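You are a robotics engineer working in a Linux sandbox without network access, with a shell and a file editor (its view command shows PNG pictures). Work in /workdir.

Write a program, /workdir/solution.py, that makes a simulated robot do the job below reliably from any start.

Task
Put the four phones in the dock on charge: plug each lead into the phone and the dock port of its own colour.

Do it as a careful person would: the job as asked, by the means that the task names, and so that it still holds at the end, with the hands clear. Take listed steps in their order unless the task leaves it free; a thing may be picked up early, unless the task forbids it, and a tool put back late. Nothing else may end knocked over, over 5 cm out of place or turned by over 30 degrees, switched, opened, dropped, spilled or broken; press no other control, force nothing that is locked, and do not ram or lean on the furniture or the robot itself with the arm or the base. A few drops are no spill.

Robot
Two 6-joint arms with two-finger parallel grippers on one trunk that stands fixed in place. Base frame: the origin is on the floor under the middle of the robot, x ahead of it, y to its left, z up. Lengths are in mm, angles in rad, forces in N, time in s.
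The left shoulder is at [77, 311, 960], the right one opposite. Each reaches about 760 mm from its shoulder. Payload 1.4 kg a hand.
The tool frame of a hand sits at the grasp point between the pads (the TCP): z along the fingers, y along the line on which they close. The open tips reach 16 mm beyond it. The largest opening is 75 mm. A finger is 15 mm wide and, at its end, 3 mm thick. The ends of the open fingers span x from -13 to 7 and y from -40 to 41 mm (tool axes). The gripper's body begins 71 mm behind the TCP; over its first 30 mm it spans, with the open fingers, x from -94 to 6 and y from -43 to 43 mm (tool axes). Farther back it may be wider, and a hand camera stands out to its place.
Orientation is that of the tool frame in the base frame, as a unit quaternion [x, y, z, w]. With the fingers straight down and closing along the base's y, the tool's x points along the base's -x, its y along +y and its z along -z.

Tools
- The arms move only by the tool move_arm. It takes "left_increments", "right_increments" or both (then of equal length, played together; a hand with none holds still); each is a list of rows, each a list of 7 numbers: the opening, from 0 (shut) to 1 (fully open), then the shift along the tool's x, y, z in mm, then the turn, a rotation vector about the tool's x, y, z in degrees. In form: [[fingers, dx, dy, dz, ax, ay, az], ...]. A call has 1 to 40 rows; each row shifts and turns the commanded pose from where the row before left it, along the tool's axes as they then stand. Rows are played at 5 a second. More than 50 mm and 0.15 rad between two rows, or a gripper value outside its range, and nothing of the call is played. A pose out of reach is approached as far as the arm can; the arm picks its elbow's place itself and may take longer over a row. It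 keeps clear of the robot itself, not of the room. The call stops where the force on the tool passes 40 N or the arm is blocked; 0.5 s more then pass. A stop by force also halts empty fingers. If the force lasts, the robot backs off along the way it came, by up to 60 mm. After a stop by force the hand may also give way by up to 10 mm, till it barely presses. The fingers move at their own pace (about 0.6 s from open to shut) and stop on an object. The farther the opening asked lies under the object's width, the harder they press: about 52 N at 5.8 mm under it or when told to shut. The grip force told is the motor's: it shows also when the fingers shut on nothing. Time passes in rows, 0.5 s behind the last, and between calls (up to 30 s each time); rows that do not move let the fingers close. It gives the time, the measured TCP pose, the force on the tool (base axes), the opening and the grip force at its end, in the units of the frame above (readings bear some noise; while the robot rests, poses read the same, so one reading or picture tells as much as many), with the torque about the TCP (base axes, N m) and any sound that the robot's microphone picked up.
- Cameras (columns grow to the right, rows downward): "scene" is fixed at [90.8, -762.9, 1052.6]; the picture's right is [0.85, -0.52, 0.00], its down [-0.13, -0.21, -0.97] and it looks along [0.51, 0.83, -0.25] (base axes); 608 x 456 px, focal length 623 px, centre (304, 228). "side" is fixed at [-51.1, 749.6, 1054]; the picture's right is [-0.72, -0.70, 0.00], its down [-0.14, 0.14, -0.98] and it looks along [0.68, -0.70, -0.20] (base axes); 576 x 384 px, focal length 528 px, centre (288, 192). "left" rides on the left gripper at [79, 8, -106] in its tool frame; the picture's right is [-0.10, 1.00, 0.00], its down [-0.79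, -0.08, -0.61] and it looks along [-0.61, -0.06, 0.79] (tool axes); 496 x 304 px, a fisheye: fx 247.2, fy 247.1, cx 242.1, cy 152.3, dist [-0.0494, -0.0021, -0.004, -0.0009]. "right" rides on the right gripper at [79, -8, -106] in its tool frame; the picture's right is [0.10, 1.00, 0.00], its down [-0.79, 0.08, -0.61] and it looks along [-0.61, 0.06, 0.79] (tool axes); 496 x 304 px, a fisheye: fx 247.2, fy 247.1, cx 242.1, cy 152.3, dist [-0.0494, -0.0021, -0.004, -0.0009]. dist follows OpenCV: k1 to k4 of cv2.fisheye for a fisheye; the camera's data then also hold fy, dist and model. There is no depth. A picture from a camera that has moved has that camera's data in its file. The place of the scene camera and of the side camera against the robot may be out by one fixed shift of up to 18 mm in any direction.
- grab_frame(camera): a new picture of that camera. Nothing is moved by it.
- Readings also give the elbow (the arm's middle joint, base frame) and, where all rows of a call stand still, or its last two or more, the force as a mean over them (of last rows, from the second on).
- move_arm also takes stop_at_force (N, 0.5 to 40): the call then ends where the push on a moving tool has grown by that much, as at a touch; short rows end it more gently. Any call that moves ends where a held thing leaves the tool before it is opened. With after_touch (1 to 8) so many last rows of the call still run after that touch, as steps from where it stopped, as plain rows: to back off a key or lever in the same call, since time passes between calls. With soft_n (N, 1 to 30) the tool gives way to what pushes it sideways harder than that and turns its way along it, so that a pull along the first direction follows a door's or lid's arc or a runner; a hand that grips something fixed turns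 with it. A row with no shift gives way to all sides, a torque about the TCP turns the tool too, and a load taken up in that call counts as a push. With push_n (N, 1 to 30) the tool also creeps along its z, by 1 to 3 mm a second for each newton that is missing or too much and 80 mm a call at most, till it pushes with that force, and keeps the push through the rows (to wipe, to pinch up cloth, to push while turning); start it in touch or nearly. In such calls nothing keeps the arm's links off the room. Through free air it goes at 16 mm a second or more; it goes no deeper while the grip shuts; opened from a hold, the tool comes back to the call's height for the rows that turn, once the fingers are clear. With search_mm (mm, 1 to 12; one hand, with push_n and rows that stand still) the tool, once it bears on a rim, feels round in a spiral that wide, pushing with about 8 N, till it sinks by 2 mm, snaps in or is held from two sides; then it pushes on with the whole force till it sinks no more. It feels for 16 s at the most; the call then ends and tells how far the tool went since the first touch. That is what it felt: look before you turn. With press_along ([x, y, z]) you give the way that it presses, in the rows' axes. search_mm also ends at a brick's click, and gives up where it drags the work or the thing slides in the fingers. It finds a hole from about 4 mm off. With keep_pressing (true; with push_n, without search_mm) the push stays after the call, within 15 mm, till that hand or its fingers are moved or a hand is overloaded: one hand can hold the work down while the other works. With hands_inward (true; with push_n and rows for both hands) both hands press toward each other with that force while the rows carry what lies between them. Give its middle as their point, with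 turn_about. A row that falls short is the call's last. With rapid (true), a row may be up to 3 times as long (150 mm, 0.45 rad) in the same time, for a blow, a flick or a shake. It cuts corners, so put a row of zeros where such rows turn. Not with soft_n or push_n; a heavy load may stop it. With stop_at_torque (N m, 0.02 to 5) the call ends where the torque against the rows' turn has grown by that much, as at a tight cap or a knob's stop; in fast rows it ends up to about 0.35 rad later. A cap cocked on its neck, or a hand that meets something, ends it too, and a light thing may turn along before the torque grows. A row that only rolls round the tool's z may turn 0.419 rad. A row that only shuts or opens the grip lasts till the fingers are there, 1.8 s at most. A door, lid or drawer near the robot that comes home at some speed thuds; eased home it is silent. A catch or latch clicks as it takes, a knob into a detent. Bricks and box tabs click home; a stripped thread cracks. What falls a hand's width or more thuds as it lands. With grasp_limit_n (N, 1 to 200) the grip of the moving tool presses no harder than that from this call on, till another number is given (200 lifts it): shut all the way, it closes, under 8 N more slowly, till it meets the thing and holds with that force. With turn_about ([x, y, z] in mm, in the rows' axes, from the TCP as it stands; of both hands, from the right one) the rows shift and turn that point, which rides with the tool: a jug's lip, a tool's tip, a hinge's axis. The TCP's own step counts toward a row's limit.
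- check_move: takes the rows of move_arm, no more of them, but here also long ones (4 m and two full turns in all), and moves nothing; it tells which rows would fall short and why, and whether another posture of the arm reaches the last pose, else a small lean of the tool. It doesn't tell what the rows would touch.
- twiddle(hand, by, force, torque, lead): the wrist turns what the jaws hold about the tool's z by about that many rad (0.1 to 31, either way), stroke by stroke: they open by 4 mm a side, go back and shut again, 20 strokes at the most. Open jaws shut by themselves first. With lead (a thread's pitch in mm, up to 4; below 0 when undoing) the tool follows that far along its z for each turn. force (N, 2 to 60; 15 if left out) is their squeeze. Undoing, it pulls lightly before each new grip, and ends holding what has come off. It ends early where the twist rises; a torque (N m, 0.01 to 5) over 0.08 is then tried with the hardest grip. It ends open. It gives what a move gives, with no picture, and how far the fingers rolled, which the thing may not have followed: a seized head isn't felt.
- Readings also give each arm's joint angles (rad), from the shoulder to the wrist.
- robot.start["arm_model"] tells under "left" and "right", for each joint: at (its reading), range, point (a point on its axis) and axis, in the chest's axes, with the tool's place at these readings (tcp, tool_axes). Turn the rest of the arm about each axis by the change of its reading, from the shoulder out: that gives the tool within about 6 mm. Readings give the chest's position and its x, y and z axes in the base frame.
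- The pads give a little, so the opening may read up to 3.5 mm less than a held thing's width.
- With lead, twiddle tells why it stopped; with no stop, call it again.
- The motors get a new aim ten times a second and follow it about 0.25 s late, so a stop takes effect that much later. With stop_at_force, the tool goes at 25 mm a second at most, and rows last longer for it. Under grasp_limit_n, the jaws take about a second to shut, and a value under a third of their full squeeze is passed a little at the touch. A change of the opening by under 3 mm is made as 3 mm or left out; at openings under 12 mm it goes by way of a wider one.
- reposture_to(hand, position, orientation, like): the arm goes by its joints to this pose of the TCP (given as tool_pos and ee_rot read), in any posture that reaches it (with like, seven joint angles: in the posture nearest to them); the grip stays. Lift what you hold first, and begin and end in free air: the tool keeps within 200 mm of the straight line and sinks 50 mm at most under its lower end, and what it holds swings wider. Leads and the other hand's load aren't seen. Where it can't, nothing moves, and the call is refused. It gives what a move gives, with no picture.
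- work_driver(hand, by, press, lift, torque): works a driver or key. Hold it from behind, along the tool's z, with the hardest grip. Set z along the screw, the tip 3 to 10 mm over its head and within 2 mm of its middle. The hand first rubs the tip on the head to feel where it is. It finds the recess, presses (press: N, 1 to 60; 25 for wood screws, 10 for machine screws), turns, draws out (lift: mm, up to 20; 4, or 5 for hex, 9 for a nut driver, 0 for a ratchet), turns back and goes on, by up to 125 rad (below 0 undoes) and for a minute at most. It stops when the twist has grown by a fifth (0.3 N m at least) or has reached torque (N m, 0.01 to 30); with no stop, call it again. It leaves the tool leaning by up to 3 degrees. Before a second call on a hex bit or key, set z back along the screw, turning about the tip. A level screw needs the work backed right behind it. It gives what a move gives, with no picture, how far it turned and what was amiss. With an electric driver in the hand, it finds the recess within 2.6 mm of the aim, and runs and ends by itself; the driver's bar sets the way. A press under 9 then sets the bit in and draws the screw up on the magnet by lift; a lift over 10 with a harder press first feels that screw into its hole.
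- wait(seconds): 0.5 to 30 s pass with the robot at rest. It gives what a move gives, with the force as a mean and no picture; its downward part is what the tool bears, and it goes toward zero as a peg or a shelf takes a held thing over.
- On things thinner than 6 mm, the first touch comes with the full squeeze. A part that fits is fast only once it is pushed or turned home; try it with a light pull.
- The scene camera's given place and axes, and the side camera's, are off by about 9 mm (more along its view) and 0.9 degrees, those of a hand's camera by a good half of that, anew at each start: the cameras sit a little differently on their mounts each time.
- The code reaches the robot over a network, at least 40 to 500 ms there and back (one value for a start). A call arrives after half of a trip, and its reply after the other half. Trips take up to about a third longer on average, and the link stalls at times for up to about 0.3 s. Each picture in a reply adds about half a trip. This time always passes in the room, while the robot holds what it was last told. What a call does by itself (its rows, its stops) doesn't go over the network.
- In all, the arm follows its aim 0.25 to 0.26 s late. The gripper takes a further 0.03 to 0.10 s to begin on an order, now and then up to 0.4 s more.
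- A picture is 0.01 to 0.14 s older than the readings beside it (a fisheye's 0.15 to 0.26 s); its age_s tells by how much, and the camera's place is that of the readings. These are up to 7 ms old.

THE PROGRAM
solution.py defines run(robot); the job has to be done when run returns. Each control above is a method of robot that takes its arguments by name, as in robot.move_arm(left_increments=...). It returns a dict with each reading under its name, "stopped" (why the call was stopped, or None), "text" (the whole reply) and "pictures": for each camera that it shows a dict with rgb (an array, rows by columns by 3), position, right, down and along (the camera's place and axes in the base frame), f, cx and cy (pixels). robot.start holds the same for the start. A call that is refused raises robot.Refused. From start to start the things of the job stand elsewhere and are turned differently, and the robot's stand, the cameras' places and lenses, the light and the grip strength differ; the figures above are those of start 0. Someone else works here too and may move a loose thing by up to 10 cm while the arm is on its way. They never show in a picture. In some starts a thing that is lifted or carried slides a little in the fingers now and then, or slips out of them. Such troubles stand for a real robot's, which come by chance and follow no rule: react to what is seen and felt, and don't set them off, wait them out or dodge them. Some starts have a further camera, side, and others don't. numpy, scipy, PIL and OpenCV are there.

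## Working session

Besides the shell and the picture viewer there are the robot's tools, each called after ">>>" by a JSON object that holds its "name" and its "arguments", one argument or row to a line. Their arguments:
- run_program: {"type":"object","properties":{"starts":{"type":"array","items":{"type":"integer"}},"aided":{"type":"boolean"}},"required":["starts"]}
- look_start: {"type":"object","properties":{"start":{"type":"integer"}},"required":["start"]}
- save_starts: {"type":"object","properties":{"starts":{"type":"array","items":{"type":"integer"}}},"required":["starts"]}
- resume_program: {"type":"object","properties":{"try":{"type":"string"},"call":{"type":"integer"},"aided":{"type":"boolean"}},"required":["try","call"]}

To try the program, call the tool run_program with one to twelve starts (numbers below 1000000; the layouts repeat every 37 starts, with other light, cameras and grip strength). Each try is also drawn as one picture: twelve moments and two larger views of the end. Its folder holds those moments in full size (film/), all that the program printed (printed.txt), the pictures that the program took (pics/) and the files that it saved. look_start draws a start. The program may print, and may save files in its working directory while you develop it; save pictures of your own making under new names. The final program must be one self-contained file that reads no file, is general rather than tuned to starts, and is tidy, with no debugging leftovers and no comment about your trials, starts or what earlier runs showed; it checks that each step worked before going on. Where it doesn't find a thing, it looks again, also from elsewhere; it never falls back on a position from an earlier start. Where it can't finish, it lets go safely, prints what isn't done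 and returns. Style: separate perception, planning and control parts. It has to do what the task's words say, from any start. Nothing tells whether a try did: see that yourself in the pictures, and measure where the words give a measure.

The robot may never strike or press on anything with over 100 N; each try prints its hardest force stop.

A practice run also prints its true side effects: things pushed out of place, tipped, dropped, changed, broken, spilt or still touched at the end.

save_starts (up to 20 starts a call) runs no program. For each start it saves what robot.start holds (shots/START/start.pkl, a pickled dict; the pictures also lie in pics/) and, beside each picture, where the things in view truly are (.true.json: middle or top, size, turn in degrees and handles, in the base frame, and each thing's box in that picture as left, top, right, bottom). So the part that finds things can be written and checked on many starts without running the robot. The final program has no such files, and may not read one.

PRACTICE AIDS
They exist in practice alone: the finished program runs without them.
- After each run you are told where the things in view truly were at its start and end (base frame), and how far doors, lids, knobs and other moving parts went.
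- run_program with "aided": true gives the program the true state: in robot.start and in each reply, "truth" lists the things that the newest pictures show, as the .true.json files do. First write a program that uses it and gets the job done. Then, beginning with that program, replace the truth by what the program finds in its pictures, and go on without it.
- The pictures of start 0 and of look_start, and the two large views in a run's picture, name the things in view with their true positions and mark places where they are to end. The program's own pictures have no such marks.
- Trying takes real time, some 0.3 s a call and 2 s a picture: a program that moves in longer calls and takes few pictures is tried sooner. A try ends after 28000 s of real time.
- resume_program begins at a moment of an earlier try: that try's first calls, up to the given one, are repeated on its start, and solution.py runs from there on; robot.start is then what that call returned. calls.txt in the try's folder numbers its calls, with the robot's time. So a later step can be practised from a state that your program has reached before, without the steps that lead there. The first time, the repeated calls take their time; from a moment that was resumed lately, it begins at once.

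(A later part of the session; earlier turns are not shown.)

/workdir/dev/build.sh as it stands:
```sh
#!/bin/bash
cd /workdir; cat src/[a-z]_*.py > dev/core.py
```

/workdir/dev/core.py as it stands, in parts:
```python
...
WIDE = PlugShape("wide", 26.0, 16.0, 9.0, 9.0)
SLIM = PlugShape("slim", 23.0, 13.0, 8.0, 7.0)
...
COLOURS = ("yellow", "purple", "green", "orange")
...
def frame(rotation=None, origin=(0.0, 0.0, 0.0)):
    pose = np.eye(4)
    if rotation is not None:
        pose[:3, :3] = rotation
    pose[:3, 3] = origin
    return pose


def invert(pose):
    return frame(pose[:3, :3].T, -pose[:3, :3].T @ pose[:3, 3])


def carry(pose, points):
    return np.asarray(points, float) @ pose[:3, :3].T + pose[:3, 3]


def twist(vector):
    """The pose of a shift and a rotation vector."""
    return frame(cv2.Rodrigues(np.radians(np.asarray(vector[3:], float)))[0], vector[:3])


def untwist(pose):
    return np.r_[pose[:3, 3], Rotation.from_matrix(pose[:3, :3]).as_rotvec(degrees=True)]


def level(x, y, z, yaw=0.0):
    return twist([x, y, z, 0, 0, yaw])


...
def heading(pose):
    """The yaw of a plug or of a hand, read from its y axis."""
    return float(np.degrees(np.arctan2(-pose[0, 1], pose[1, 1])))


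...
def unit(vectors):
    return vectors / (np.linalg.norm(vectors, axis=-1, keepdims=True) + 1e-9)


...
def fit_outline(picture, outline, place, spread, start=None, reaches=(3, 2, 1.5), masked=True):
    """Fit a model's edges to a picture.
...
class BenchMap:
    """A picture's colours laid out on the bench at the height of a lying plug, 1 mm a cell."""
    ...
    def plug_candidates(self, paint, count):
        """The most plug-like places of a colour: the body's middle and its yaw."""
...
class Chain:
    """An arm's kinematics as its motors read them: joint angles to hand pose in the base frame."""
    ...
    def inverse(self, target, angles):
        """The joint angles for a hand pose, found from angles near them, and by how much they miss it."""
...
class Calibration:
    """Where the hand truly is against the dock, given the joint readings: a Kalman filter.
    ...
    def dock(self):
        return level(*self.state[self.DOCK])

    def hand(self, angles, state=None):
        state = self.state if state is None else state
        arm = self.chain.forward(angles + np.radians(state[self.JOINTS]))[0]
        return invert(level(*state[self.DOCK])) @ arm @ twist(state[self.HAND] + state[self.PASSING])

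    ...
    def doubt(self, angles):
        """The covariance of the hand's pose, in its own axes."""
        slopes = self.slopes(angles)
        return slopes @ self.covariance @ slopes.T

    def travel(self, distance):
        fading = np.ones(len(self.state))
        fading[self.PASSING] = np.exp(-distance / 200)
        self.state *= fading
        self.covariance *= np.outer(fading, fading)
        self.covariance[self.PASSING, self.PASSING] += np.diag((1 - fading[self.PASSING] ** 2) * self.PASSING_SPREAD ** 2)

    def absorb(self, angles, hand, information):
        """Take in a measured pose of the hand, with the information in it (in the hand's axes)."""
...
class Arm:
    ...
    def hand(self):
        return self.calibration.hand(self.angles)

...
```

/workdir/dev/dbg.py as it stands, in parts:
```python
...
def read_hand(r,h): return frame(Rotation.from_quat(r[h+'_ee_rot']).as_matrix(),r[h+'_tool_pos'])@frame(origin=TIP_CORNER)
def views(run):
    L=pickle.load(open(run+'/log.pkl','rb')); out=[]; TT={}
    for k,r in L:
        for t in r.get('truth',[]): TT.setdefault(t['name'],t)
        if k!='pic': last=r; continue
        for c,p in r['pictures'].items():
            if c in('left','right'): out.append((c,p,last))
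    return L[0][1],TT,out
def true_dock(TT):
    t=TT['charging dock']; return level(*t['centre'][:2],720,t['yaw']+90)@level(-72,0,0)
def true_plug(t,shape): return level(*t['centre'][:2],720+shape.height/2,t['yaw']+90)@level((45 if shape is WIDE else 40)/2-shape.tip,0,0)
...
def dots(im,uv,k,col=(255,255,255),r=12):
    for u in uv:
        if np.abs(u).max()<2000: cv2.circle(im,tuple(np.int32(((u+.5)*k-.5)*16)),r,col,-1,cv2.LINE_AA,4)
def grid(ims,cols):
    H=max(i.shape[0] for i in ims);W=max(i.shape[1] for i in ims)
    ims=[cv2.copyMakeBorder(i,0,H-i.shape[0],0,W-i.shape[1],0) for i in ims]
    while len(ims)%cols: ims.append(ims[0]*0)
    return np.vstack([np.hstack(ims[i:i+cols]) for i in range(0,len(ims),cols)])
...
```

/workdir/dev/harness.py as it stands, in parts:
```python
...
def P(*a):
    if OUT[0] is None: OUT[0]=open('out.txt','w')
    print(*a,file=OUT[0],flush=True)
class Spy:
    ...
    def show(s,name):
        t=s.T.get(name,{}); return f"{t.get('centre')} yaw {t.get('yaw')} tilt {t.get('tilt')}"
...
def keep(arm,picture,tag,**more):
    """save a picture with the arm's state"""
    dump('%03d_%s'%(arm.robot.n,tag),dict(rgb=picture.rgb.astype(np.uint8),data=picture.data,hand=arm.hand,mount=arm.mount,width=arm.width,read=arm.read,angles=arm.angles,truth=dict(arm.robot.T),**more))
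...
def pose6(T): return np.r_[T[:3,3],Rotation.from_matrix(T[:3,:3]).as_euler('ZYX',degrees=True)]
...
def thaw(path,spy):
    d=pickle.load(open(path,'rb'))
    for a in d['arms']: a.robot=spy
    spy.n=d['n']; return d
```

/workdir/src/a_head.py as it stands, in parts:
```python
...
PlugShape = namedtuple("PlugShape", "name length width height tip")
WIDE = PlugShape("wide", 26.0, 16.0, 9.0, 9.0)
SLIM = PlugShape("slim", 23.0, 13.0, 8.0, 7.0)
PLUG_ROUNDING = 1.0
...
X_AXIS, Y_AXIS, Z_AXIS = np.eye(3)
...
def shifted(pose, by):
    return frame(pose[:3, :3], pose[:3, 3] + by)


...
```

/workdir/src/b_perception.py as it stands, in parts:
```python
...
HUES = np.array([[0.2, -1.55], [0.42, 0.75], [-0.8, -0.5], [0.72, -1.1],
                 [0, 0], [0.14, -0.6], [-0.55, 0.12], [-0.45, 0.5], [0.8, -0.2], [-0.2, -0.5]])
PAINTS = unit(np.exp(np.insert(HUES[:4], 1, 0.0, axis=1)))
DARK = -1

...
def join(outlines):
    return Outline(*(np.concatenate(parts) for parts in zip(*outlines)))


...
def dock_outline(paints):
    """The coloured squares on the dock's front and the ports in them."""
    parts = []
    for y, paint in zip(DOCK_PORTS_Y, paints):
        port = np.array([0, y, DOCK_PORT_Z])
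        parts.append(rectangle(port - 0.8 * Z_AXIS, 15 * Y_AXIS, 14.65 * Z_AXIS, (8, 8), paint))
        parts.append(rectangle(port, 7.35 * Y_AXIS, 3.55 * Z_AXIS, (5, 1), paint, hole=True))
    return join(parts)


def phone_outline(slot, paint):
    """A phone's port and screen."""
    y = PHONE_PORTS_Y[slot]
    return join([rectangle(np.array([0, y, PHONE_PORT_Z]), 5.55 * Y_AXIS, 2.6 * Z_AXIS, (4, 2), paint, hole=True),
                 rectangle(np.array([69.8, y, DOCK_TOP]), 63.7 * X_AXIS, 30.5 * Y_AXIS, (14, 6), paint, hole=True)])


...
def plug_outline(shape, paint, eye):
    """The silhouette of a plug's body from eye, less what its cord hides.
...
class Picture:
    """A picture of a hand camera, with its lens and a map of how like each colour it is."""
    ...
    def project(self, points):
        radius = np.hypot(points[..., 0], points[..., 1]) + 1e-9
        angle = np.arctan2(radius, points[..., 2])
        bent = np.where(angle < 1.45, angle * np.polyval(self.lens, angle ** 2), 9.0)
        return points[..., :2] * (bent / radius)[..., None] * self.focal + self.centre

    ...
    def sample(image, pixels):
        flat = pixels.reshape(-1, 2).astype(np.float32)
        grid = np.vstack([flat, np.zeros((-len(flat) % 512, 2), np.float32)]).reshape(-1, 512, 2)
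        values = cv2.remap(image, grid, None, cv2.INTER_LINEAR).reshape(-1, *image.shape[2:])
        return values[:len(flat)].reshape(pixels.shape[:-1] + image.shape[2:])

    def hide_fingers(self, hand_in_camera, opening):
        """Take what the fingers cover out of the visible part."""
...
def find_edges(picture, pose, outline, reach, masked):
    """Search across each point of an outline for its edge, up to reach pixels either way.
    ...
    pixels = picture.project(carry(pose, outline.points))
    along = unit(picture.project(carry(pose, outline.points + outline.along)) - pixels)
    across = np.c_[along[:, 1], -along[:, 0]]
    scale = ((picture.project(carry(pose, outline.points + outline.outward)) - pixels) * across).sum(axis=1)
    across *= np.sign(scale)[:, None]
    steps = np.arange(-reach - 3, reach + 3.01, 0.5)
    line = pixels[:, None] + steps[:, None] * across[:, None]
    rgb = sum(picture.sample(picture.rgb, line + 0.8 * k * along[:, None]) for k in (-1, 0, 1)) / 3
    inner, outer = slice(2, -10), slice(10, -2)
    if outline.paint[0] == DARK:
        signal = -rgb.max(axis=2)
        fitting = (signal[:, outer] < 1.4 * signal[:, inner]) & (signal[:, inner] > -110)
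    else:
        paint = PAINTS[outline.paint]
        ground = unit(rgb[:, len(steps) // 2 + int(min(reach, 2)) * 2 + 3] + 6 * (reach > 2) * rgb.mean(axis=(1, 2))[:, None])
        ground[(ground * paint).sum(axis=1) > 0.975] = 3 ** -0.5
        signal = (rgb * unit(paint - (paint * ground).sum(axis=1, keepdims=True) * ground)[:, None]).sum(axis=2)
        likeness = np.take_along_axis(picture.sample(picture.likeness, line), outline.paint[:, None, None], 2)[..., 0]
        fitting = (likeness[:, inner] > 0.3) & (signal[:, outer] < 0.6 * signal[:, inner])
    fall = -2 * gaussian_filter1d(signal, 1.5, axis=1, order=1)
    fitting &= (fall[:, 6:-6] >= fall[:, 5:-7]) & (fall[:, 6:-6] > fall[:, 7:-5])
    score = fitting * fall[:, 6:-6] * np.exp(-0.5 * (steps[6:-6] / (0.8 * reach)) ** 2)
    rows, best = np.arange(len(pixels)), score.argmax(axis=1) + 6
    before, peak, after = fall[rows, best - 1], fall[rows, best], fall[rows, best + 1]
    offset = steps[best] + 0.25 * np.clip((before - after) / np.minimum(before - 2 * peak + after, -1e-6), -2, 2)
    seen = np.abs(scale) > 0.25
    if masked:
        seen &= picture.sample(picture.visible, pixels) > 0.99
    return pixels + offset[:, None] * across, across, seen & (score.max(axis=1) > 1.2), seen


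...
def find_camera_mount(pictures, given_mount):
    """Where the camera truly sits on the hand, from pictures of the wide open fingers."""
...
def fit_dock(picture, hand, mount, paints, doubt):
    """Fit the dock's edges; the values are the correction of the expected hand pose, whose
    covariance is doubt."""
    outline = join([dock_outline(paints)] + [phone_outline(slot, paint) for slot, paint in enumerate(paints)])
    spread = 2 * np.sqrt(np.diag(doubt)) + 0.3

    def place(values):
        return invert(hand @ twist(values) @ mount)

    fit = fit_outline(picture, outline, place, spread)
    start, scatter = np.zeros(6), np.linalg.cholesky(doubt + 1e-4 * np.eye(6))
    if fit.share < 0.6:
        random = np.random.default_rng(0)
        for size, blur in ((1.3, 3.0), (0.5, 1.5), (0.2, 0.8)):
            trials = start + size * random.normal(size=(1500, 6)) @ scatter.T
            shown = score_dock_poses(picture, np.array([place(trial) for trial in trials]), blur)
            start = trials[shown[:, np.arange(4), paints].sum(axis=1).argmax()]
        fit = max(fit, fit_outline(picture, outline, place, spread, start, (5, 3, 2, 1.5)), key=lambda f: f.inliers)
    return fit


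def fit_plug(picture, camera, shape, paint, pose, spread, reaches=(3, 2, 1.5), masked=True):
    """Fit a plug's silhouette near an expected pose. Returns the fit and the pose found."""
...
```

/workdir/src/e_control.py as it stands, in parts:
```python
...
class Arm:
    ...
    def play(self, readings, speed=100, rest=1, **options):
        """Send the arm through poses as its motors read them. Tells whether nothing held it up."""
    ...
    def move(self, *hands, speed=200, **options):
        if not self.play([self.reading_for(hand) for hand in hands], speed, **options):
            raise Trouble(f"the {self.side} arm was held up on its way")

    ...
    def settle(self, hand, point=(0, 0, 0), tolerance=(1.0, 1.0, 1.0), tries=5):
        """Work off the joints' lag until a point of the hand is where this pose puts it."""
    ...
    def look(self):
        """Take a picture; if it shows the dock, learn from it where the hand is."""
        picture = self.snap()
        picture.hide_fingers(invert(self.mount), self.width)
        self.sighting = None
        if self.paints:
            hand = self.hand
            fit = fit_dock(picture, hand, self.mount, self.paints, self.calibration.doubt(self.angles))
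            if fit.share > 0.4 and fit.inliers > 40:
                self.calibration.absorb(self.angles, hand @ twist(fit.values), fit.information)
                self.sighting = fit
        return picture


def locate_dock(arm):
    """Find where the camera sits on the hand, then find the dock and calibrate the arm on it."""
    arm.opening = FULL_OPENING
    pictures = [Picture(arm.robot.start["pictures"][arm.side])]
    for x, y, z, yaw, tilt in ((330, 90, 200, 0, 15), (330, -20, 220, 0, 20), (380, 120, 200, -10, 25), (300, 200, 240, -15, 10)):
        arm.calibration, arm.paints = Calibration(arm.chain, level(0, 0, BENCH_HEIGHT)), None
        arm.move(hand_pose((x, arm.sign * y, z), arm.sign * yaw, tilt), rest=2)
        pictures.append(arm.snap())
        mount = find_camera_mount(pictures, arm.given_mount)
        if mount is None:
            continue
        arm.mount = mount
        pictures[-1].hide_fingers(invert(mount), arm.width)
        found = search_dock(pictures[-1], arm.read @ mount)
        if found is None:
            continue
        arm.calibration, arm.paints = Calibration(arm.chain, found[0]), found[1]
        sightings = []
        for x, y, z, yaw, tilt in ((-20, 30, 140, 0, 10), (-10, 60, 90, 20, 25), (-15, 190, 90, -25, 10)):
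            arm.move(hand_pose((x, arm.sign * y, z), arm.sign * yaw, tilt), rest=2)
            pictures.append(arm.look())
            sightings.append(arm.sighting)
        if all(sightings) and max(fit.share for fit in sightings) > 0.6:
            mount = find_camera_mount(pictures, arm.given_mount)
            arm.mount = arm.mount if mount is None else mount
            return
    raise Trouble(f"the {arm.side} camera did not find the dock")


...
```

```bash
cd /workdir; cat $(ls -d runs/* | tail -1)/out.txt
```

```text
dock [421.98  -2.25 724.35   2.9   -0.22  -0.65   0.48   1.79  -0.09  -1.82  -1.72  -0.33  -1.1   -0.13  -0.27   0.26] (np.int64(0), np.int64(1), np.int64(2), np.int64(3)) [-1.65  1.43 17.73 -0.04 -0.05  0.06] 8.172338485717773
wide 0.9428571428571428 33 [130.04 290.63   3.03  -6.02   0.44  -0.25]
slim 0.7575757575757576 25 [125.11 247.91   2.91 -10.04   0.55  -1.02]
hover 1.0 35 [131.01 291.07   2.77  -6.08   0.28  -0.45]
touch [107.92 293.02  -1.38  -5.97 -29.45  -0.25] [109.13 293.4    0.    -6.08 -30.     0.  ] [-7.6, 1.4, 13.0]
touched 0.42857142857142855 15 [127.79 290.19   3.05  -7.17   0.01  -0.53]
width 14.8 [109.42 292.    -1.02  -6.01 -29.91  -0.1 ]
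held [ -18.03    0.13    5.68    1.3  -150.06   -0.98]
in flat [18.45  0.13  4.09 -1.11 -0.08 -0.45]
lifted 0.42857142857142855 15 [ 1.45 -0.17 -0.1  -0.01 -0.16  0.86]
grey 0.7142857142857143 25 [ 0.68 -0.12 -0.05 -0.08  1.59  0.27]
frozen port at call 30
32 tip [-8.12 81.2  21.08] [-7.55 82.43 20.58] [-7.43 82.57 20.5 ] 161 plug 29 [ 0.83 -0.12 -0.12 -0.07  0.62  0.54]
   step [ 0.32 -0.92 -1.25]
35 tip [-7.   81.89 18.63] [-7.08 81.89 18.5 ] [-7.07 81.92 18.48] 162 plug 28 [ 0.64 -0.02 -0.07 -0.09  1.1   0.89]
   step [ 0.53 -0.93  0.37]
38 tip [-6.02 80.31 19.14] [-5.86 80.54 19.31] [-5.8  80.61 19.3 ] 164 plug 25 [ 0.69 -0.14 -0.1  -0.08  0.69  0.34]
   step [0.74 0.36 0.6 ]
41 tip [-5.46 80.97 19.41] [-5.72 80.66 19.31] [-5.78 80.63 19.3 ] 163 plug 27 [ 0.87 -0.13 -0.23 -0.07  0.71  0.63]
   step [ 0.99 -1.35  0.63]
44 tip [-3.35 79.74 20.66] [-3.77 78.99 20.51] [-3.93 78.82 20.56] 163 plug 28 [ 0.66  0.01 -0.1  -0.12  0.87  0.95]
   step [ 0.76 -0.43 -0.5 ]
47 tip [-3.77 78.99 20.51] [-3.88 78.93 20.5 ] [-4.01 78.81 20.51] 164 plug 28 [ 0.86 -0.16 -0.18 -0.    0.72  0.54]
   step [-0.73 -1.17 -1.39]
50 tip [-5.7  78.18 18.87] [-5.18 78.93 19.1 ] [-5.09 79.02 19.08] 162 plug 26 [ 0.87 -0.12 -0.11 -0.06  0.62  0.6 ]
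   step [ 1.08  1.15 -0.99]
53 tip [-4.77 79.84 18.69] [-5.   79.29 18.76] [-5.05 79.22 18.77] 163 plug 27 [ 0.68 -0.09 -0.12 -0.06  0.61  0.49]
   step [-0.89 -1.4  -0.07]
37.45796537399292
```

```bash
cd /workdir; cat >> dev/dbg.py <<'E'
def kept(path):
    d=pickle.load(open(path,'rb')); p=Picture(d['data']); p.hide_fingers(invert(d['mount']),d['width']); return p,d
def zoom(pic,centre,half,k,marks=(),gamma=.5):
    x0,y0=int(centre[0]-half[0]),int(centre[1]-half[1])
    im=cv2.warpAffine((255*(pic.rgb/255)**gamma).astype(np.uint8),np.array([[k,0,-k*x0+(k-1)/2],[0,k,-k*y0+(k-1)/2]],float),(2*half[0]*k,2*half[1]*k),flags=cv2.INTER_CUBIC)[...,::-1].copy()
    for uv,col in marks: dots(im,np.asarray(uv)-(x0,y0),k,col,20)
    return im
def plug_marks(pic,pose,shape,paint,masked=False):
    o=plug_outline(shape,paint,invert(pose)[:3,3]); f,a,g,s=find_edges(pic,pose,o,3,masked)
    return [(pic.project(carry(pose,o.points)),(255,255,255)),(f[g],(0,255,0))]
E
cat > dev/t16.py <<'E'
from dbg import *
fs=sorted(glob.glob('runs/009_start10/0*.pkl')); print(fs)
ims=[]
for f in fs[1:7]:
    p,d=kept(f)
    if 'held' in d: fit,pose=fit_plug(p,d['mount'],WIDE,1,d['held'],[1.5,.5,.5,.5,2,1.5],masked=False)
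    else: fit,pose=fit_plug(p,d['hand']@d['mount'],WIDE,1,level(131,291,3,-6),[4,4,.3,1,1,4],(5,3,2,1.5))
    c=p.project(carry(fit.pose,[-13,0,0])); ims.append(zoom(p,c,(27,30),9,plug_marks(p,fit.pose,WIDE,1)))
cv2.imwrite('v/a.png',grid(ims,3))
E
python3 dev/t16.py
```

```text
['runs/009_start10/011_survey.pkl', 'runs/009_start10/013_hover.pkl', 'runs/009_start10/024_touch.pkl', 'runs/009_start10/027_lifted.pkl', 'runs/009_start10/029_grey.pkl', 'runs/009_start10/032_port.pkl', 'runs/009_start10/035_port.pkl', 'runs/009_start10/038_port.pkl', 'runs/009_start10/041_port.pkl', 'runs/009_start10/044_port.pkl', 'runs/009_start10/047_port.pkl', 'runs/009_start10/050_port.pkl', 'runs/009_start10/053_port.pkl']
```

View /workdir/v/a.png

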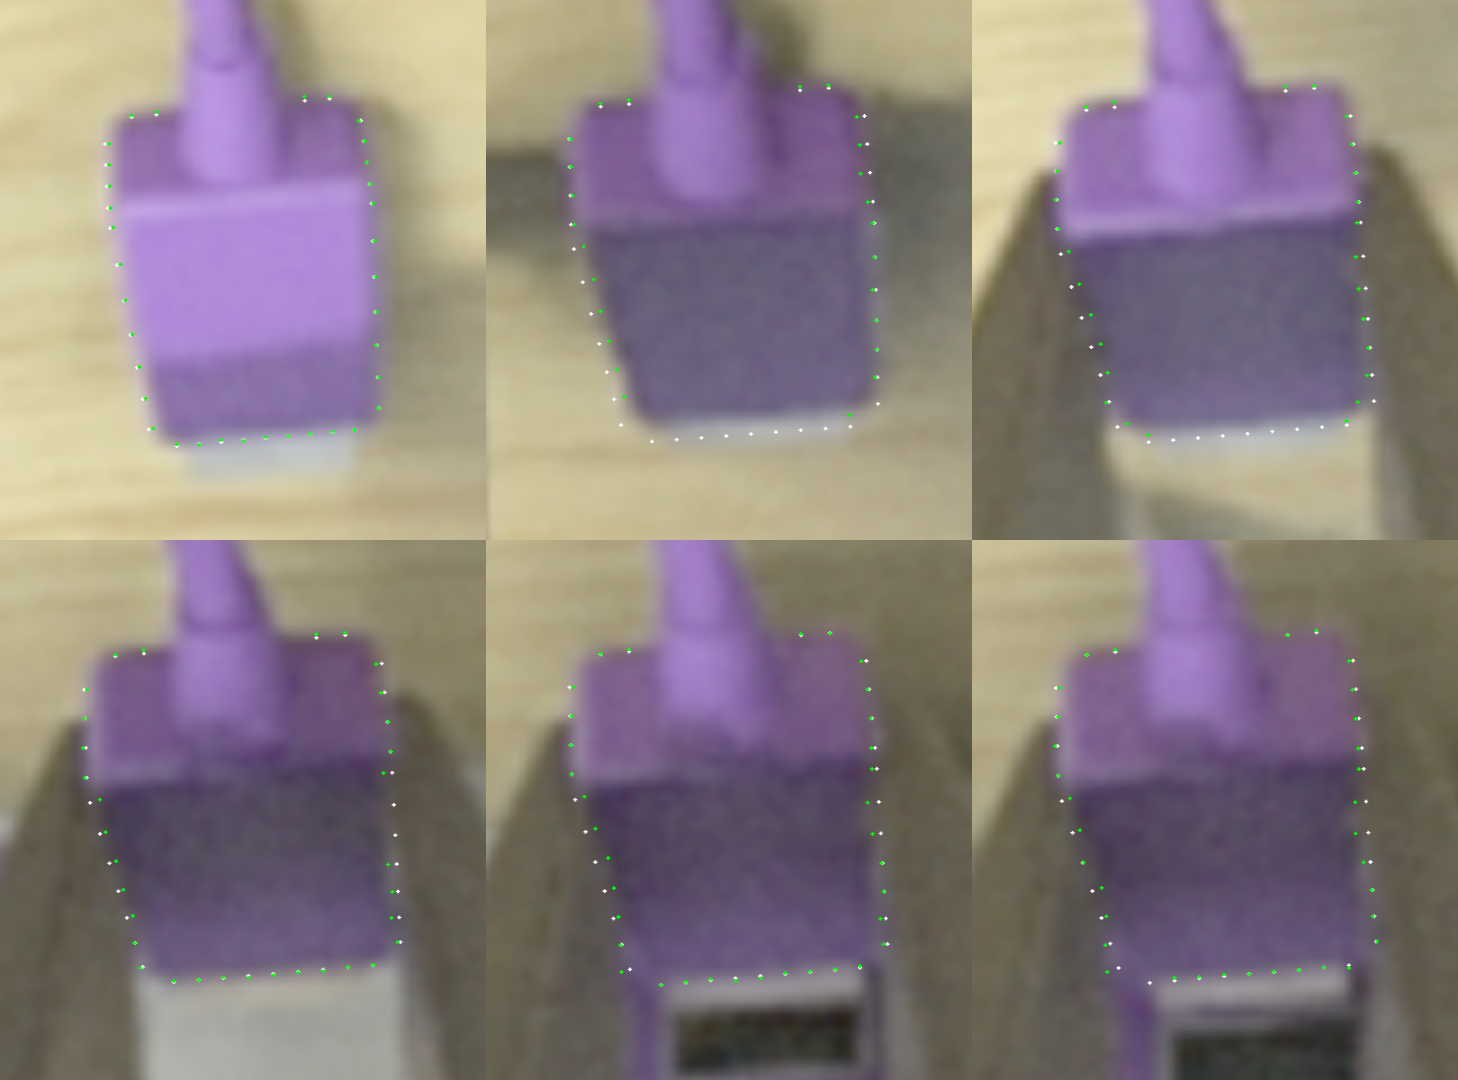

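```bash
cd /workdir; python3 - <<'E'
s=open('src/b_perception.py').read()
a=s.index("    inner, outer = slice(2, -10), slice(10, -2)"); b=s.index("    seen = np.abs(scale) > 0.25")
s=s[:a]+'''    change = 2 * gaussian_filter1d(rgb, 1.2, axis=1, order=1)
    contrast = np.linalg.norm(change - 0.6 * change.mean(axis=2, keepdims=True), axis=2)
    inner, outer = slice(2, -10), slice(10, -2)
    if outline.paint[0] == DARK:
        light = rgb.max(axis=2)
        fitting = 1.0 * (light[:, outer] > 1.4 * light[:, inner]) * (light[:, inner] < 110)
    else:
        likeness = np.take_along_axis(picture.sample(picture.likeness, line), outline.paint[:, None, None], 2)[..., 0]
        colour = np.linalg.norm(rgb - rgb.mean(axis=2, keepdims=True), axis=2) * likeness
        fitting = np.where((likeness[:, inner] > 0.3) & (colour[:, outer] < 0.6 * colour[:, inner]), 1.0, 0.25 * (reach <= 2))
    fitting *= (contrast[:, 6:-6] >= contrast[:, 5:-7]) & (contrast[:, 6:-6] > contrast[:, 7:-5])
    score = fitting * contrast[:, 6:-6] * np.exp(-0.5 * (steps[6:-6] / (0.8 * reach)) ** 2)
    rows, best = np.arange(len(pixels)), score.argmax(axis=1) + 6
    before, peak, after = contrast[rows, best - 1], contrast[rows, best], contrast[rows, best + 1]
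    offset = steps[best] + 0.25 * np.clip((before - after) / np.minimum(before - 2 * peak + after, -1e-6), -2, 2)
'''+s[b:]
s=s.replace('''PAINTS = unit(np.exp(np.insert(HUES[:4], 1, 0.0, axis=1)))
''','')
import shutil; shutil.copy('src/b_perception.py','dev/old_perception1.py')
open('src/b_perception.py','w').write(s)
E
cp dev/core.py dev/core_old.py; bash dev/build.sh
cat > dev/t17.py <<'E'
from dbg import *
import core,core_old
res={0:[],1:[]}
for s in (10,31,29):
    st,TT,vs=views(f'runs/005_start{s}'); D=true_dock(TT)
    for h in ('left','right'):
        given=invert(read_hand(st,h))@Picture(st['pictures'][h]).read_pose
        vv=[(Picture(p),r) for c,p,r in vs if c==h]
        M=find_camera_mount([Picture(st['pictures'][h]),vv[0][0],vv[1][0]],given); M0=core_old.find_camera_mount([Picture(st['pictures'][h]),vv[0][0],vv[1][0]],given)
        ch=Chain(st,h); cal=Calibration(ch,D@level(8,-7,0,3)); last=None; o=[]
        for pic,r in vv:
            pic.hide_fingers(invert(M),r[h+'_gripper_width'])
            q,_=ch.inverse(read_hand(r,h),np.array(r[h+'_joint angles'])[Chain.JOINTS]); H=cal.hand(q)
            if last is not None: d=untwist(invert(last)@H); cal.travel(np.linalg.norm(d[:3])+3*np.linalg.norm(d[3:])); H=cal.hand(q)
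            C=cal.doubt(q); f=fit_dock(pic,H,M,(0,1,2,3),C); g=core_old.fit_dock(pic,H,M,(0,1,2,3),C)
            if f.share>.4 and f.inliers>25: cal.absorb(q,H@twist(f.values),f.information)
            last=cal.hand(q); o.append('%d/%d'%(100*f.share,100*g.share))
            if last[2,3]<70 and abs(last[1,3])<200:
                O=join([dock_outline((0,1,2,3))]+[phone_outline(i,i) for i in range(4)])
                for k,(m,ff) in enumerate(((core,f),(core_old,g))):
                    fo,ac,good,seen=m.find_edges(pic,ff.pose,O,1.5,True); e=((fo-pic.project(carry(ff.pose,O.points)))*ac).sum(1); e[~good]=np.nan; res[k].append(e)
        print(s,h,untwist(invert(M0)@M)[:3],' '.join(o))
for k in (0,1):
    E=np.array(res[k]); print('median abs',np.nanmedian(np.abs(E)))
    print(' squares top,bot,l,r / holes',[np.round(np.nanmedian(E[:,[j*44+i for j in range(4) for i in idx]]),2) for idx in (range(8),range(8,16),range(16,24),range(24,32),range(32,37),range(37,42),[42],[43])])
    print(' phone holes t,b,l,r / screen',[np.round(np.nanmedian(E[:,[176+j*52+i for j in range(4) for i in idx]]),2) for idx in (range(4),range(4,8),(8,9),(10,11),range(12,26),range(26,40),range(40,46),range(46,52))])
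E
python3 dev/t17.py 2>&1 | grep -v Warn; python3 dev/t16.py >/dev/null
```

```text
  print(' phone holes t,b,l,r / screen',[np.round(np.nanmedian(E[:,[176+j*52+i for j in range(4) for i in idx]]),2) for idx in (range(4),range(4,8),(8,9),(10,11),range(12,26),range(26,40),range(40,46),range(46,52))])
10 left [-0.01 -0.01  0.  ] 86/41 84/44 90/53 77/32 23/1 71/29 81/58 88/72 86/75 84/79 87/87 88/78 82/72 88/79 88/73 90/83 88/77
10 right [-0.01  0.03  0.02] 87/53 88/50 89/52 81/45 41/3 70/40 87/68 89/81 83/82 88/77 89/79 84/76 82/63 92/82 92/75 88/79 86/75
31 left [ 0.03  0.03 -0.03] 89/57 91/53 92/58 81/25 34/0 70/36 87/61 86/74 80/81 83/82 85/87 86/74 81/77 90/81 90/73 89/80 86/75
31 right [-0.03 -0.    0.01] 83/45 23/6 90/50 76/46 35/3 66/35 86/65 88/76 84/76 84/78 85/79 83/72 78/62 90/70 89/73 86/87 83/77
29 left [ 0.    0.01 -0.  ] 86/39 88/42 89/48 81/17 39/2 79/31 90/63 92/67 81/75 83/73 89/85 87/85 86/85 72/43 94/65 85/78 88/79
29 right [ 0.    0.01 -0.02] 93/43 90/53 87/57 86/36 32/3 72/40 88/60 85/55 88/62 90/66 92/62 91/63 94/55 58/18 96/73 97/97 82/86
median abs 0.1962090801493344
 squares top,bot,l,r / holes [np.float64(0.02), np.float64(0.01), np.float64(-0.0), np.float64(0.01), np.float64(0.43), np.float64(0.42), np.float64(0.46), np.float64(0.56)]
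 phone holes t,b,l,r / screen [np.float64(0.4), np.float64(0.79), np.float64(0.05), np.float64(0.1), np.float64(-0.07), np.float64(-0.05), np.float64(nan), np.float64(-0.05)]
median abs 0.17394181496494138
 squares top,bot,l,r / holes [np.float64(-0.04), np.float64(0.03), np.float64(-0.01), np.float64(-0.01), np.float64(0.08), np.float64(0.06), np.float64(0.38), np.float64(0.36)]
 phone holes t,b,l,r / screen [np.float64(-0.22), np.float64(0.17), np.float64(-0.07), np.float64(-0.06), np.float64(-0.03), np.float64(-0.05), np.float64(nan), np.float64(-0.03)]
```

View /workdir/v/a.png

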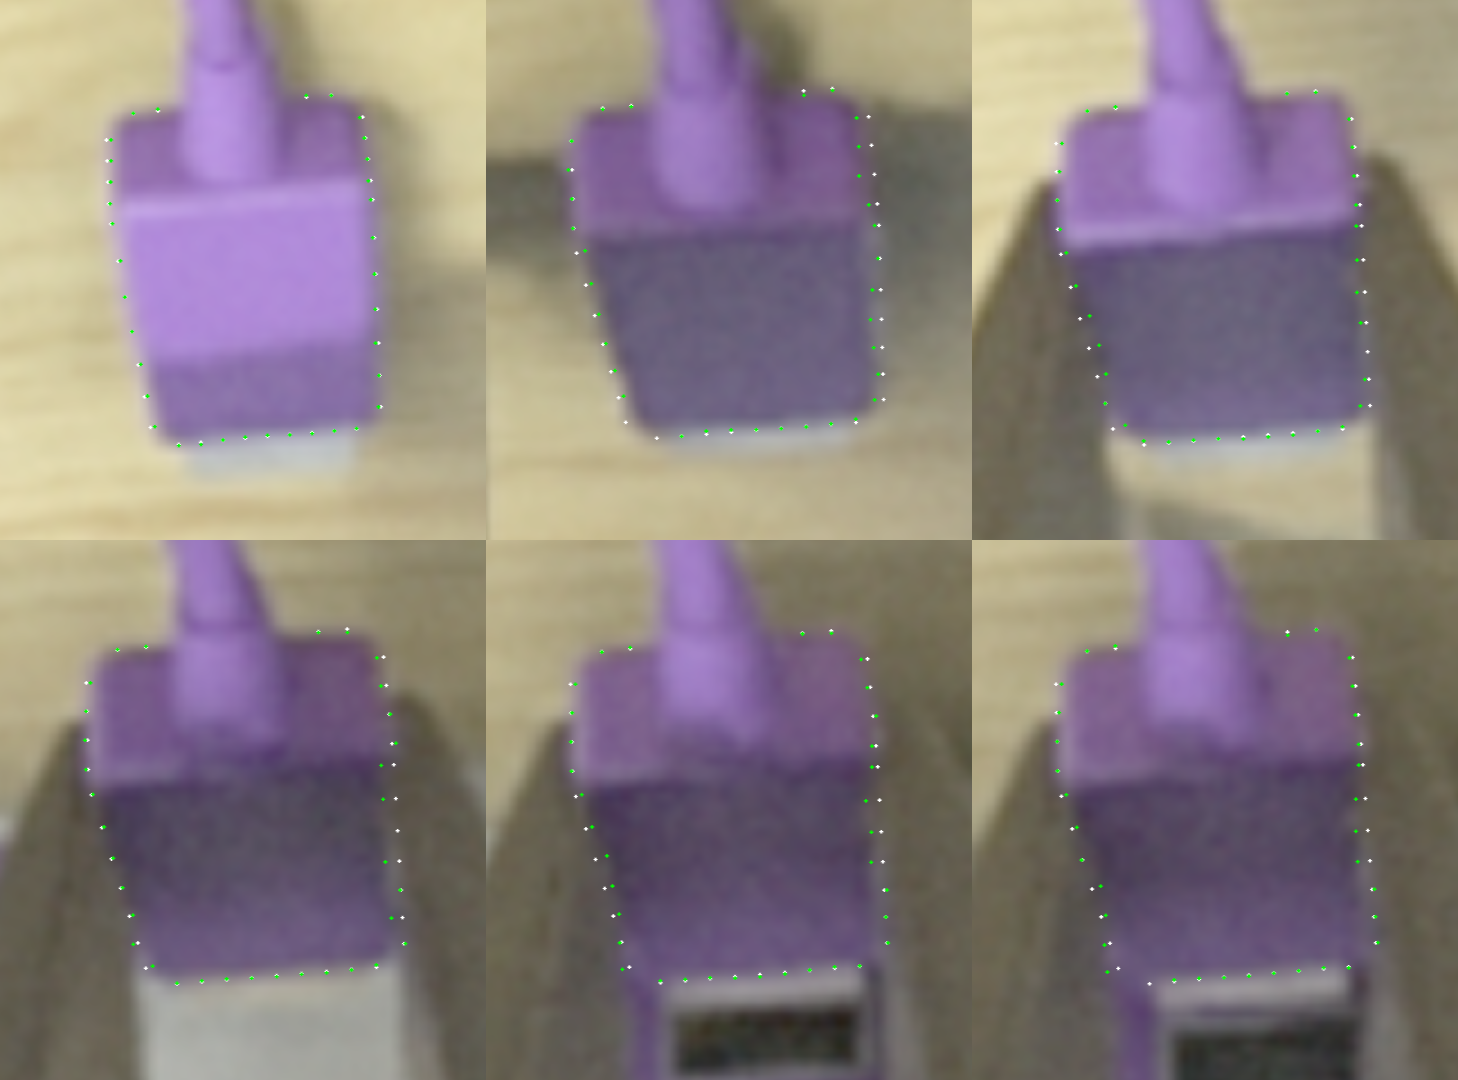

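```bash
cd /workdir; cat > dev/t18.py <<'E'
from dbg import *
import core
st,TT,vs=views('runs/006_start10'); D=true_dock(TT); B=level(0,0,720)
ims=[]
for h in ('left','right'):
    given=invert(read_hand(st,h))@Picture(st['pictures'][h]).read_pose
    vv=[(Picture(p),r) for c,p,r in vs if c==h]
    M=find_camera_mount([Picture(st['pictures'][h])]+[p for p,r in vv if r[h+'_gripper_width']>74],given)
    for pic,r in vv:
        pic.hide_fingers(invert(M),r[h+'_gripper_width']); cam=invert(B)@read_hand(r,h)@M
        for paint in ((0,1) if h=='left' else (2,3)):
            for shape in (WIDE,SLIM):
                T=invert(B)@true_plug(TT[f'{shape.name} {COLOURS[paint]} plug'],shape)
                c=carry(T,[-12,0,0]); d=cam[:3,3]-c
                if np.linalg.norm(d)>190: continue
                cs=[x for x in BenchMap(pic,cam,c,60).plug_candidates(paint,4) if np.linalg.norm(x[0]-c[:2])<22]
                if not cs: continue
                T=level(*cs[0][0],shape.height/2,heading(T))@level(shape.length/2,0,0)
                f,T=fit_plug(pic,cam,shape,paint,T,[8,8,6,1,1,10],(5,3,2,1.5))
                if f.inliers<20: continue
                # refit with scale
                mid=frame(origin=(-shape.length/2,0,0)); o=plug_outline(shape,paint,invert(f.pose)[:3,3])
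                g=fit_outline(pic,o,lambda v:f.pose@mid@twist(v[:6])@np.diag([1+v[6]/shape.length,1,1,1])@invert(mid),[8,8,6,.1,.1,10,5],reaches=(2,1.5))
                e=np.degrees(np.arcsin(d[2]/np.linalg.norm(d)))
                print(h,shape.name,COLOURS[paint],'dist %.0f elev %.0f'%(np.linalg.norm(d),e),'dL %.2f'%g.values[6],'z %.1f'%((cam@g.pose)[2,3]-shape.height/2),round(g.share,2),g.inliers)
                if e>60: ims.append(zoom(pic,pic.project(carry(g.pose,[-12,0,0])),(24,52),6,[(pic.project(carry(g.pose,np.r_[o.points,[[shape.tip,y,2] for y in (-3,0,3)],[[-shape.length-10,y,0] for y in (-3,0,3)]])),(255,255,255))],.8))
cv2.imwrite('v/a.png',grid(ims[:10],5))
E
python3 dev/t18.py | sort -k2,2 -k7n
```

```text
right slim green dist 147 elev 28 dL 5.15 z -0.4 0.88 29
left slim yellow dist 155 elev 30 dL 1.45 z -3.4 1.0 32
right slim green dist 177 elev 31 dL 2.03 z -2.0 0.88 29
left slim purple dist 148 elev 32 dL 3.87 z -2.1 0.82 27
left slim yellow dist 183 elev 32 dL 1.33 z -4.4 1.0 32
left slim purple dist 179 elev 33 dL 3.81 z -3.4 0.97 32
right slim green dist 168 elev 37 dL 1.41 z 0.7 1.0 31
left slim purple dist 167 elev 40 dL 1.20 z -2.0 1.0 32
right slim green dist 150 elev 43 dL 2.44 z -2.1 1.0 33
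left slim purple dist 151 elev 45 dL 2.24 z -2.7 1.0 33
left slim yellow dist 168 elev 46 dL 1.48 z -13.8 1.0 32
right slim green dist 162 elev 46 dL 2.96 z -4.4 1.0 33
left slim purple dist 161 elev 48 dL 2.36 z -14.9 0.85 28
left slim yellow dist 189 elev 60 dL 1.51 z -10.0 1.0 32
left slim yellow dist 172 elev 61 dL 1.68 z -1.1 1.0 32
left slim purple dist 180 elev 66 dL 0.61 z -13.6 0.97 32
left slim purple dist 159 elev 70 dL 0.89 z -4.7 0.97 32
right slim green dist 157 elev 71 dL 1.06 z -11.3 1.0 32
left wide yellow dist 185 elev 25 dL 1.80 z -4.5 1.0 33
right wide green dist 147 elev 28 dL 1.60 z 1.0 0.91 32
right wide green dist 177 elev 31 dL 1.75 z -0.6 1.0 35
left wide purple dist 149 elev 32 dL 1.10 z 0.2 1.0 35
left wide purple dist 180 elev 32 dL 1.21 z -0.8 1.0 34
right wide green dist 168 elev 38 dL 2.50 z -4.6 1.0 34
left wide purple dist 167 elev 39 dL 1.66 z -2.3 1.0 34
right wide orange dist 164 elev 39 dL 2.53 z 4.7 1.0 35
right wide green dist 150 elev 42 dL 1.71 z -2.6 0.82 28
left wide purple dist 151 elev 45 dL 1.54 z -3.6 0.91 32
right wide green dist 162 elev 45 dL 1.52 z -3.6 1.0 34
left wide purple dist 161 elev 48 dL 0.74 z -8.9 1.0 34
left wide purple dist 179 elev 66 dL 0.93 z -5.2 1.0 35
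left wide purple dist 159 elev 70 dL 1.26 z 4.0 1.0 35
right wide green dist 157 elev 70 dL 0.96 z -5.8 1.0 34
```

View /workdir/v/a.png

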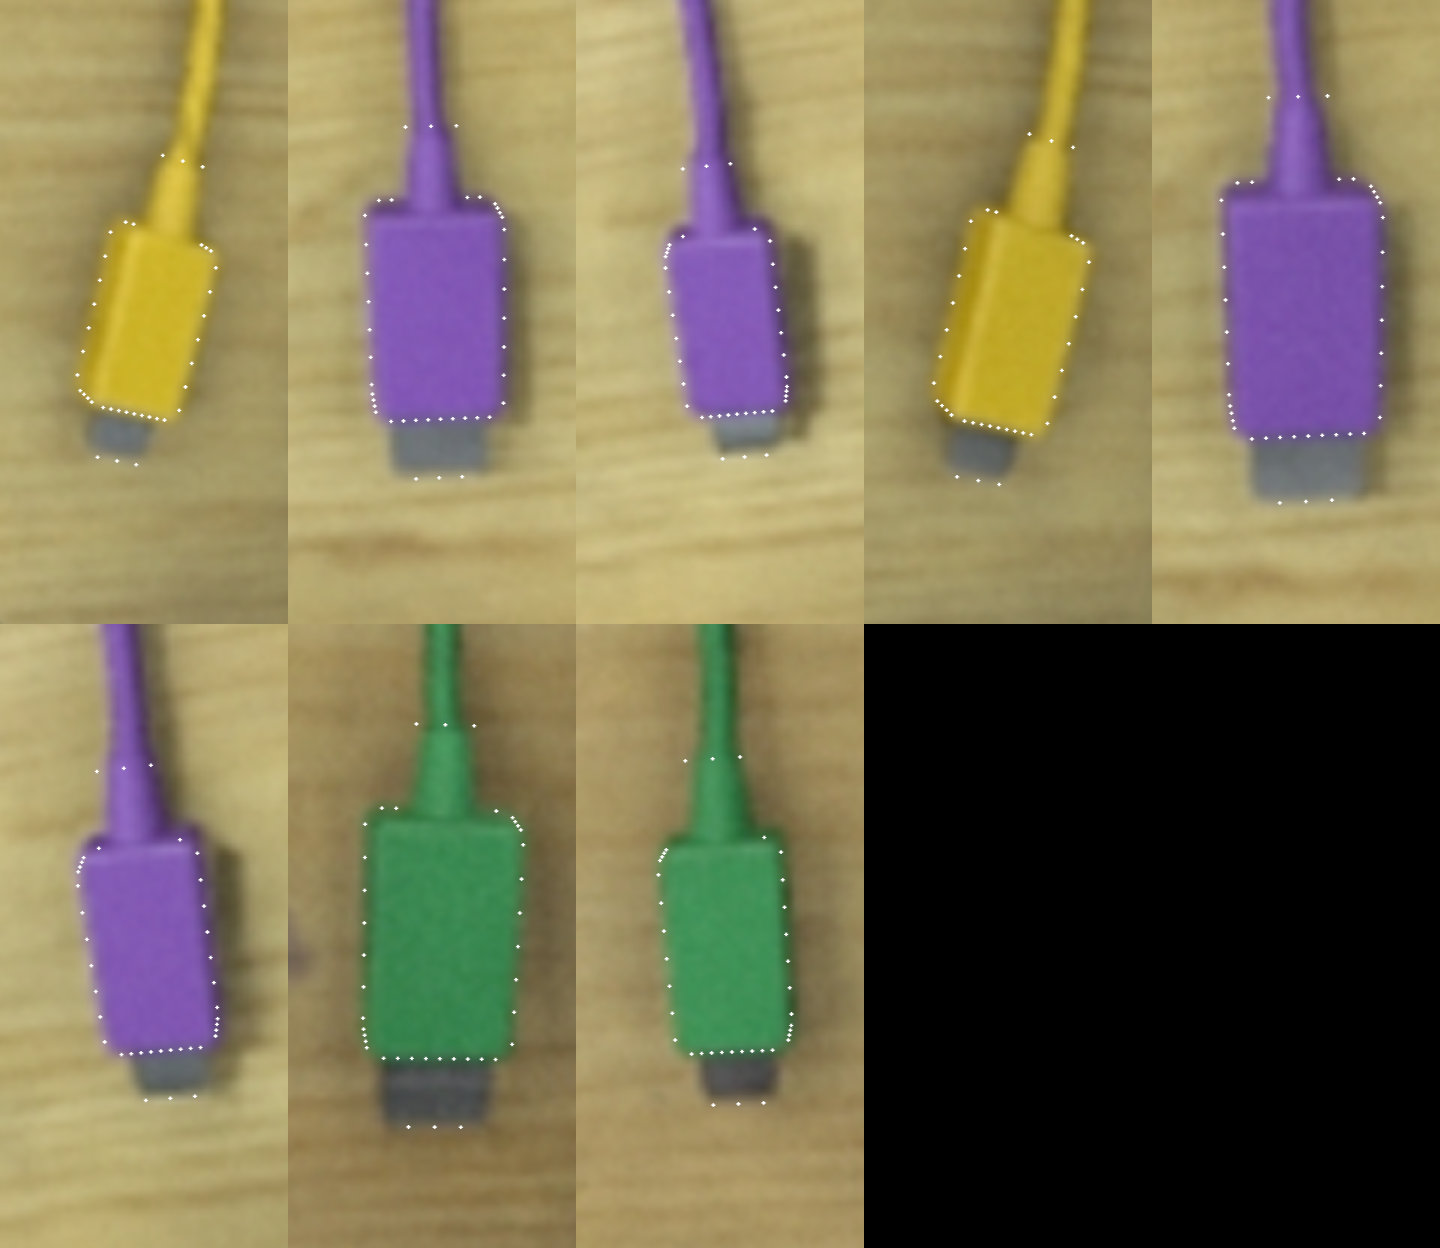

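```bash
cd /workdir; python3 - <<'E'
s=open('src/a_head.py').read()
s=s.replace('26.0, 16.0, 9.0, 9.0','26.3, 16.0, 9.0, 8.7').replace('23.0, 13.0, 8.0, 7.0','23.3, 13.0, 8.0, 6.7')
open('src/a_head.py','w').write(s)
s=open('src/b_perception.py').read()
s=s.replace('7.35 * Y_AXIS, 3.55 * Z_AXIS','7.05 * Y_AXIS, 3.25 * Z_AXIS').replace('5.55 * Y_AXIS, 2.6 * Z_AXIS','5.5 * Y_AXIS, 2.2 * Z_AXIS').replace('if fit.share < 0.6:','if fit.share < 0.75:')
open('src/b_perception.py','w').write(s)
s=open('src/e_control.py').read()
s=s.replace('fit.share > 0.4 and','fit.share > 0.65 and').replace(' and max(fit.share for fit in sightings) > 0.6','')
open('src/e_control.py','w').write(s)
E
bash dev/build.sh
cat > solution.py <<'E'
import sys; sys.path.insert(0,'/workdir/dev')
from harness import *
def run(robot):
    robot=Spy(robot); d=thaw('/workdir/runs/009_start10/port.pkl',robot); a=d['arms'][0]; held=d['held']; shape=WIDE
    a.play([],rest=1); pic=a.look()
    f,held=fit_plug(pic,a.mount,shape,1,held@level(1,0,0),[2.5,.3,.3,.3,1,.7],masked=False); P('held',f.share,f.values)
    port=level(0,82,22); tip=carry(held,[shape.tip,0,0])
    def at(x,y=0,z=0): return port@level(x-shape.tip,y,z)@invert(held)
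    def state(): return pose6(invert(port)@a.hand@held@level(shape.tip,0,0))
    for dy,dz in ((0,0),(0,1),(0,2),(0,3),(0,-1),(0,-2),(1,0),(2,0),(-1.2,0),(-2.4,0)):
        a.move(at(-4,dy,dz),speed=40)
        for k in range(3):
            a.settle(at(-2.5,dy,dz),tip,(1,.4,.4),4); a.look(); s=state()
            if abs(s[1]-dy)<.45 and abs(s[2]-dz)<.45: break
        P('== offset',dy,dz,'looks',k+1,s)
        for i in range(5):
            a.play([shifted(a.command,1.7*a.calibration.dock[:3,0])],speed=20); P('    ',state(),robot.last['left_force'])
        a.play([],rest=1); pic=a.look(); keep(a,pic,'probe',held=held)
        f,_=fit_plug(pic,a.mount,shape,1,held,[1.5,.5,.5,.5,2,1.5],masked=False)
        P('   seen',state(),f.values[[0,2,4]],robot.show('wide purple plug'))
        s=state(); a.move(at(-4,s[1],s[2]),speed=30)
    P(time.time()-robot.t0)
E
```

```text
(no output)
```

>>> {"name": "resume_program", "arguments": {
  "try": "009_start10",
  "call": 30,
  "aided": true
}}

```text
start 10: the program ran to its end; ended at 192 s after 196 calls; force stops 0; side effects: ch purple lead a is still touched; picture: runs/010_start10/film.png
truly, at the start (base frame, mm): yellow lead middle [439.0, 392.0, 722.0]; wide yellow plug middle [527.0, 392.0, 724.0], turned -104.0 degrees; slim yellow plug middle [517.0, 351.0, 724.0], turned -104.0 degrees; purple lead middle [445.0, 279.0, 722.0]; wide purple plug middle [531.0, 293.0, 724.0], turned -94.0 degrees; slim purple plug middle [529.0, 251.0, 724.0], turned -94.0 degrees; green lead middle [424.0, -238.0, 722.0]; wide green plug middle [509.0, -215.0, 724.0], turned -88.0 degrees; slim green plug middle [511.0, -257.0, 724.0], turned -88.0 degrees; orange lead middle [457.0, -323.0, 722.0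]; wide orange plug middle [542.0, -300.0, 724.0], turned -89.0 degrees; slim orange plug middle [543.0, -342.0, 724.0], turned -89.0 degrees; orange phone middle [501.0, -126.0, 771.0], turned -88.0 degrees; green phone middle [498.0, -44.0, 771.0], turned -88.0 degrees; purple phone middle [496.0, 38.0, 771.0], turned -88.0 degrees; charging dock middle [500.0, -3.0, 748.0], turned -88.0 degrees
truly, at the end (base frame, mm): yellow lead middle [439.0, 392.0, 722.0]; wide yellow plug middle [527.0, 392.0, 724.0], turned -104.0 degrees; slim yellow plug middle [517.0, 351.0, 724.0], turned -104.0 degrees; purple lead middle [325.0, 65.0, 725.0]; wide purple plug middle [402.0, 75.0, 740.0], turned -88.0 degrees; slim purple plug middle [375.0, 134.0, 724.0], turned -30.0 degrees; green lead middle [424.0, -238.0, 722.0]; wide green plug middle [509.0, -215.0, 724.0], turned -88.0 degrees; slim green plug middle [511.0, -257.0, 724.0], turned -88.0 degrees; orange lead middle [457.0, -323.0, 722.0]; wide orange plug middle [542.0, -300.0, 724.0], turned -89.0 degrees; slim orange plug middle [543.0, -342.0, 724.0], turned -89.0 degrees; purple phone middle [496.0, 38.0, 771.0], turned -88.0 degrees; yellow phone middle [493.0, 120.0, 771.0], turned -88.0 degrees; charging dock middle [500.0, -3.0, 748.0], turned -88.0 degrees; green phone middle [498.0, -44.0, 771.0], turned -88.0 degrees
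truly, parts that move: curing lamp key slides from 0 (shut) to 2 (open) mm: -0 at the start, -0 to -0 on the way, -0 at the end
```

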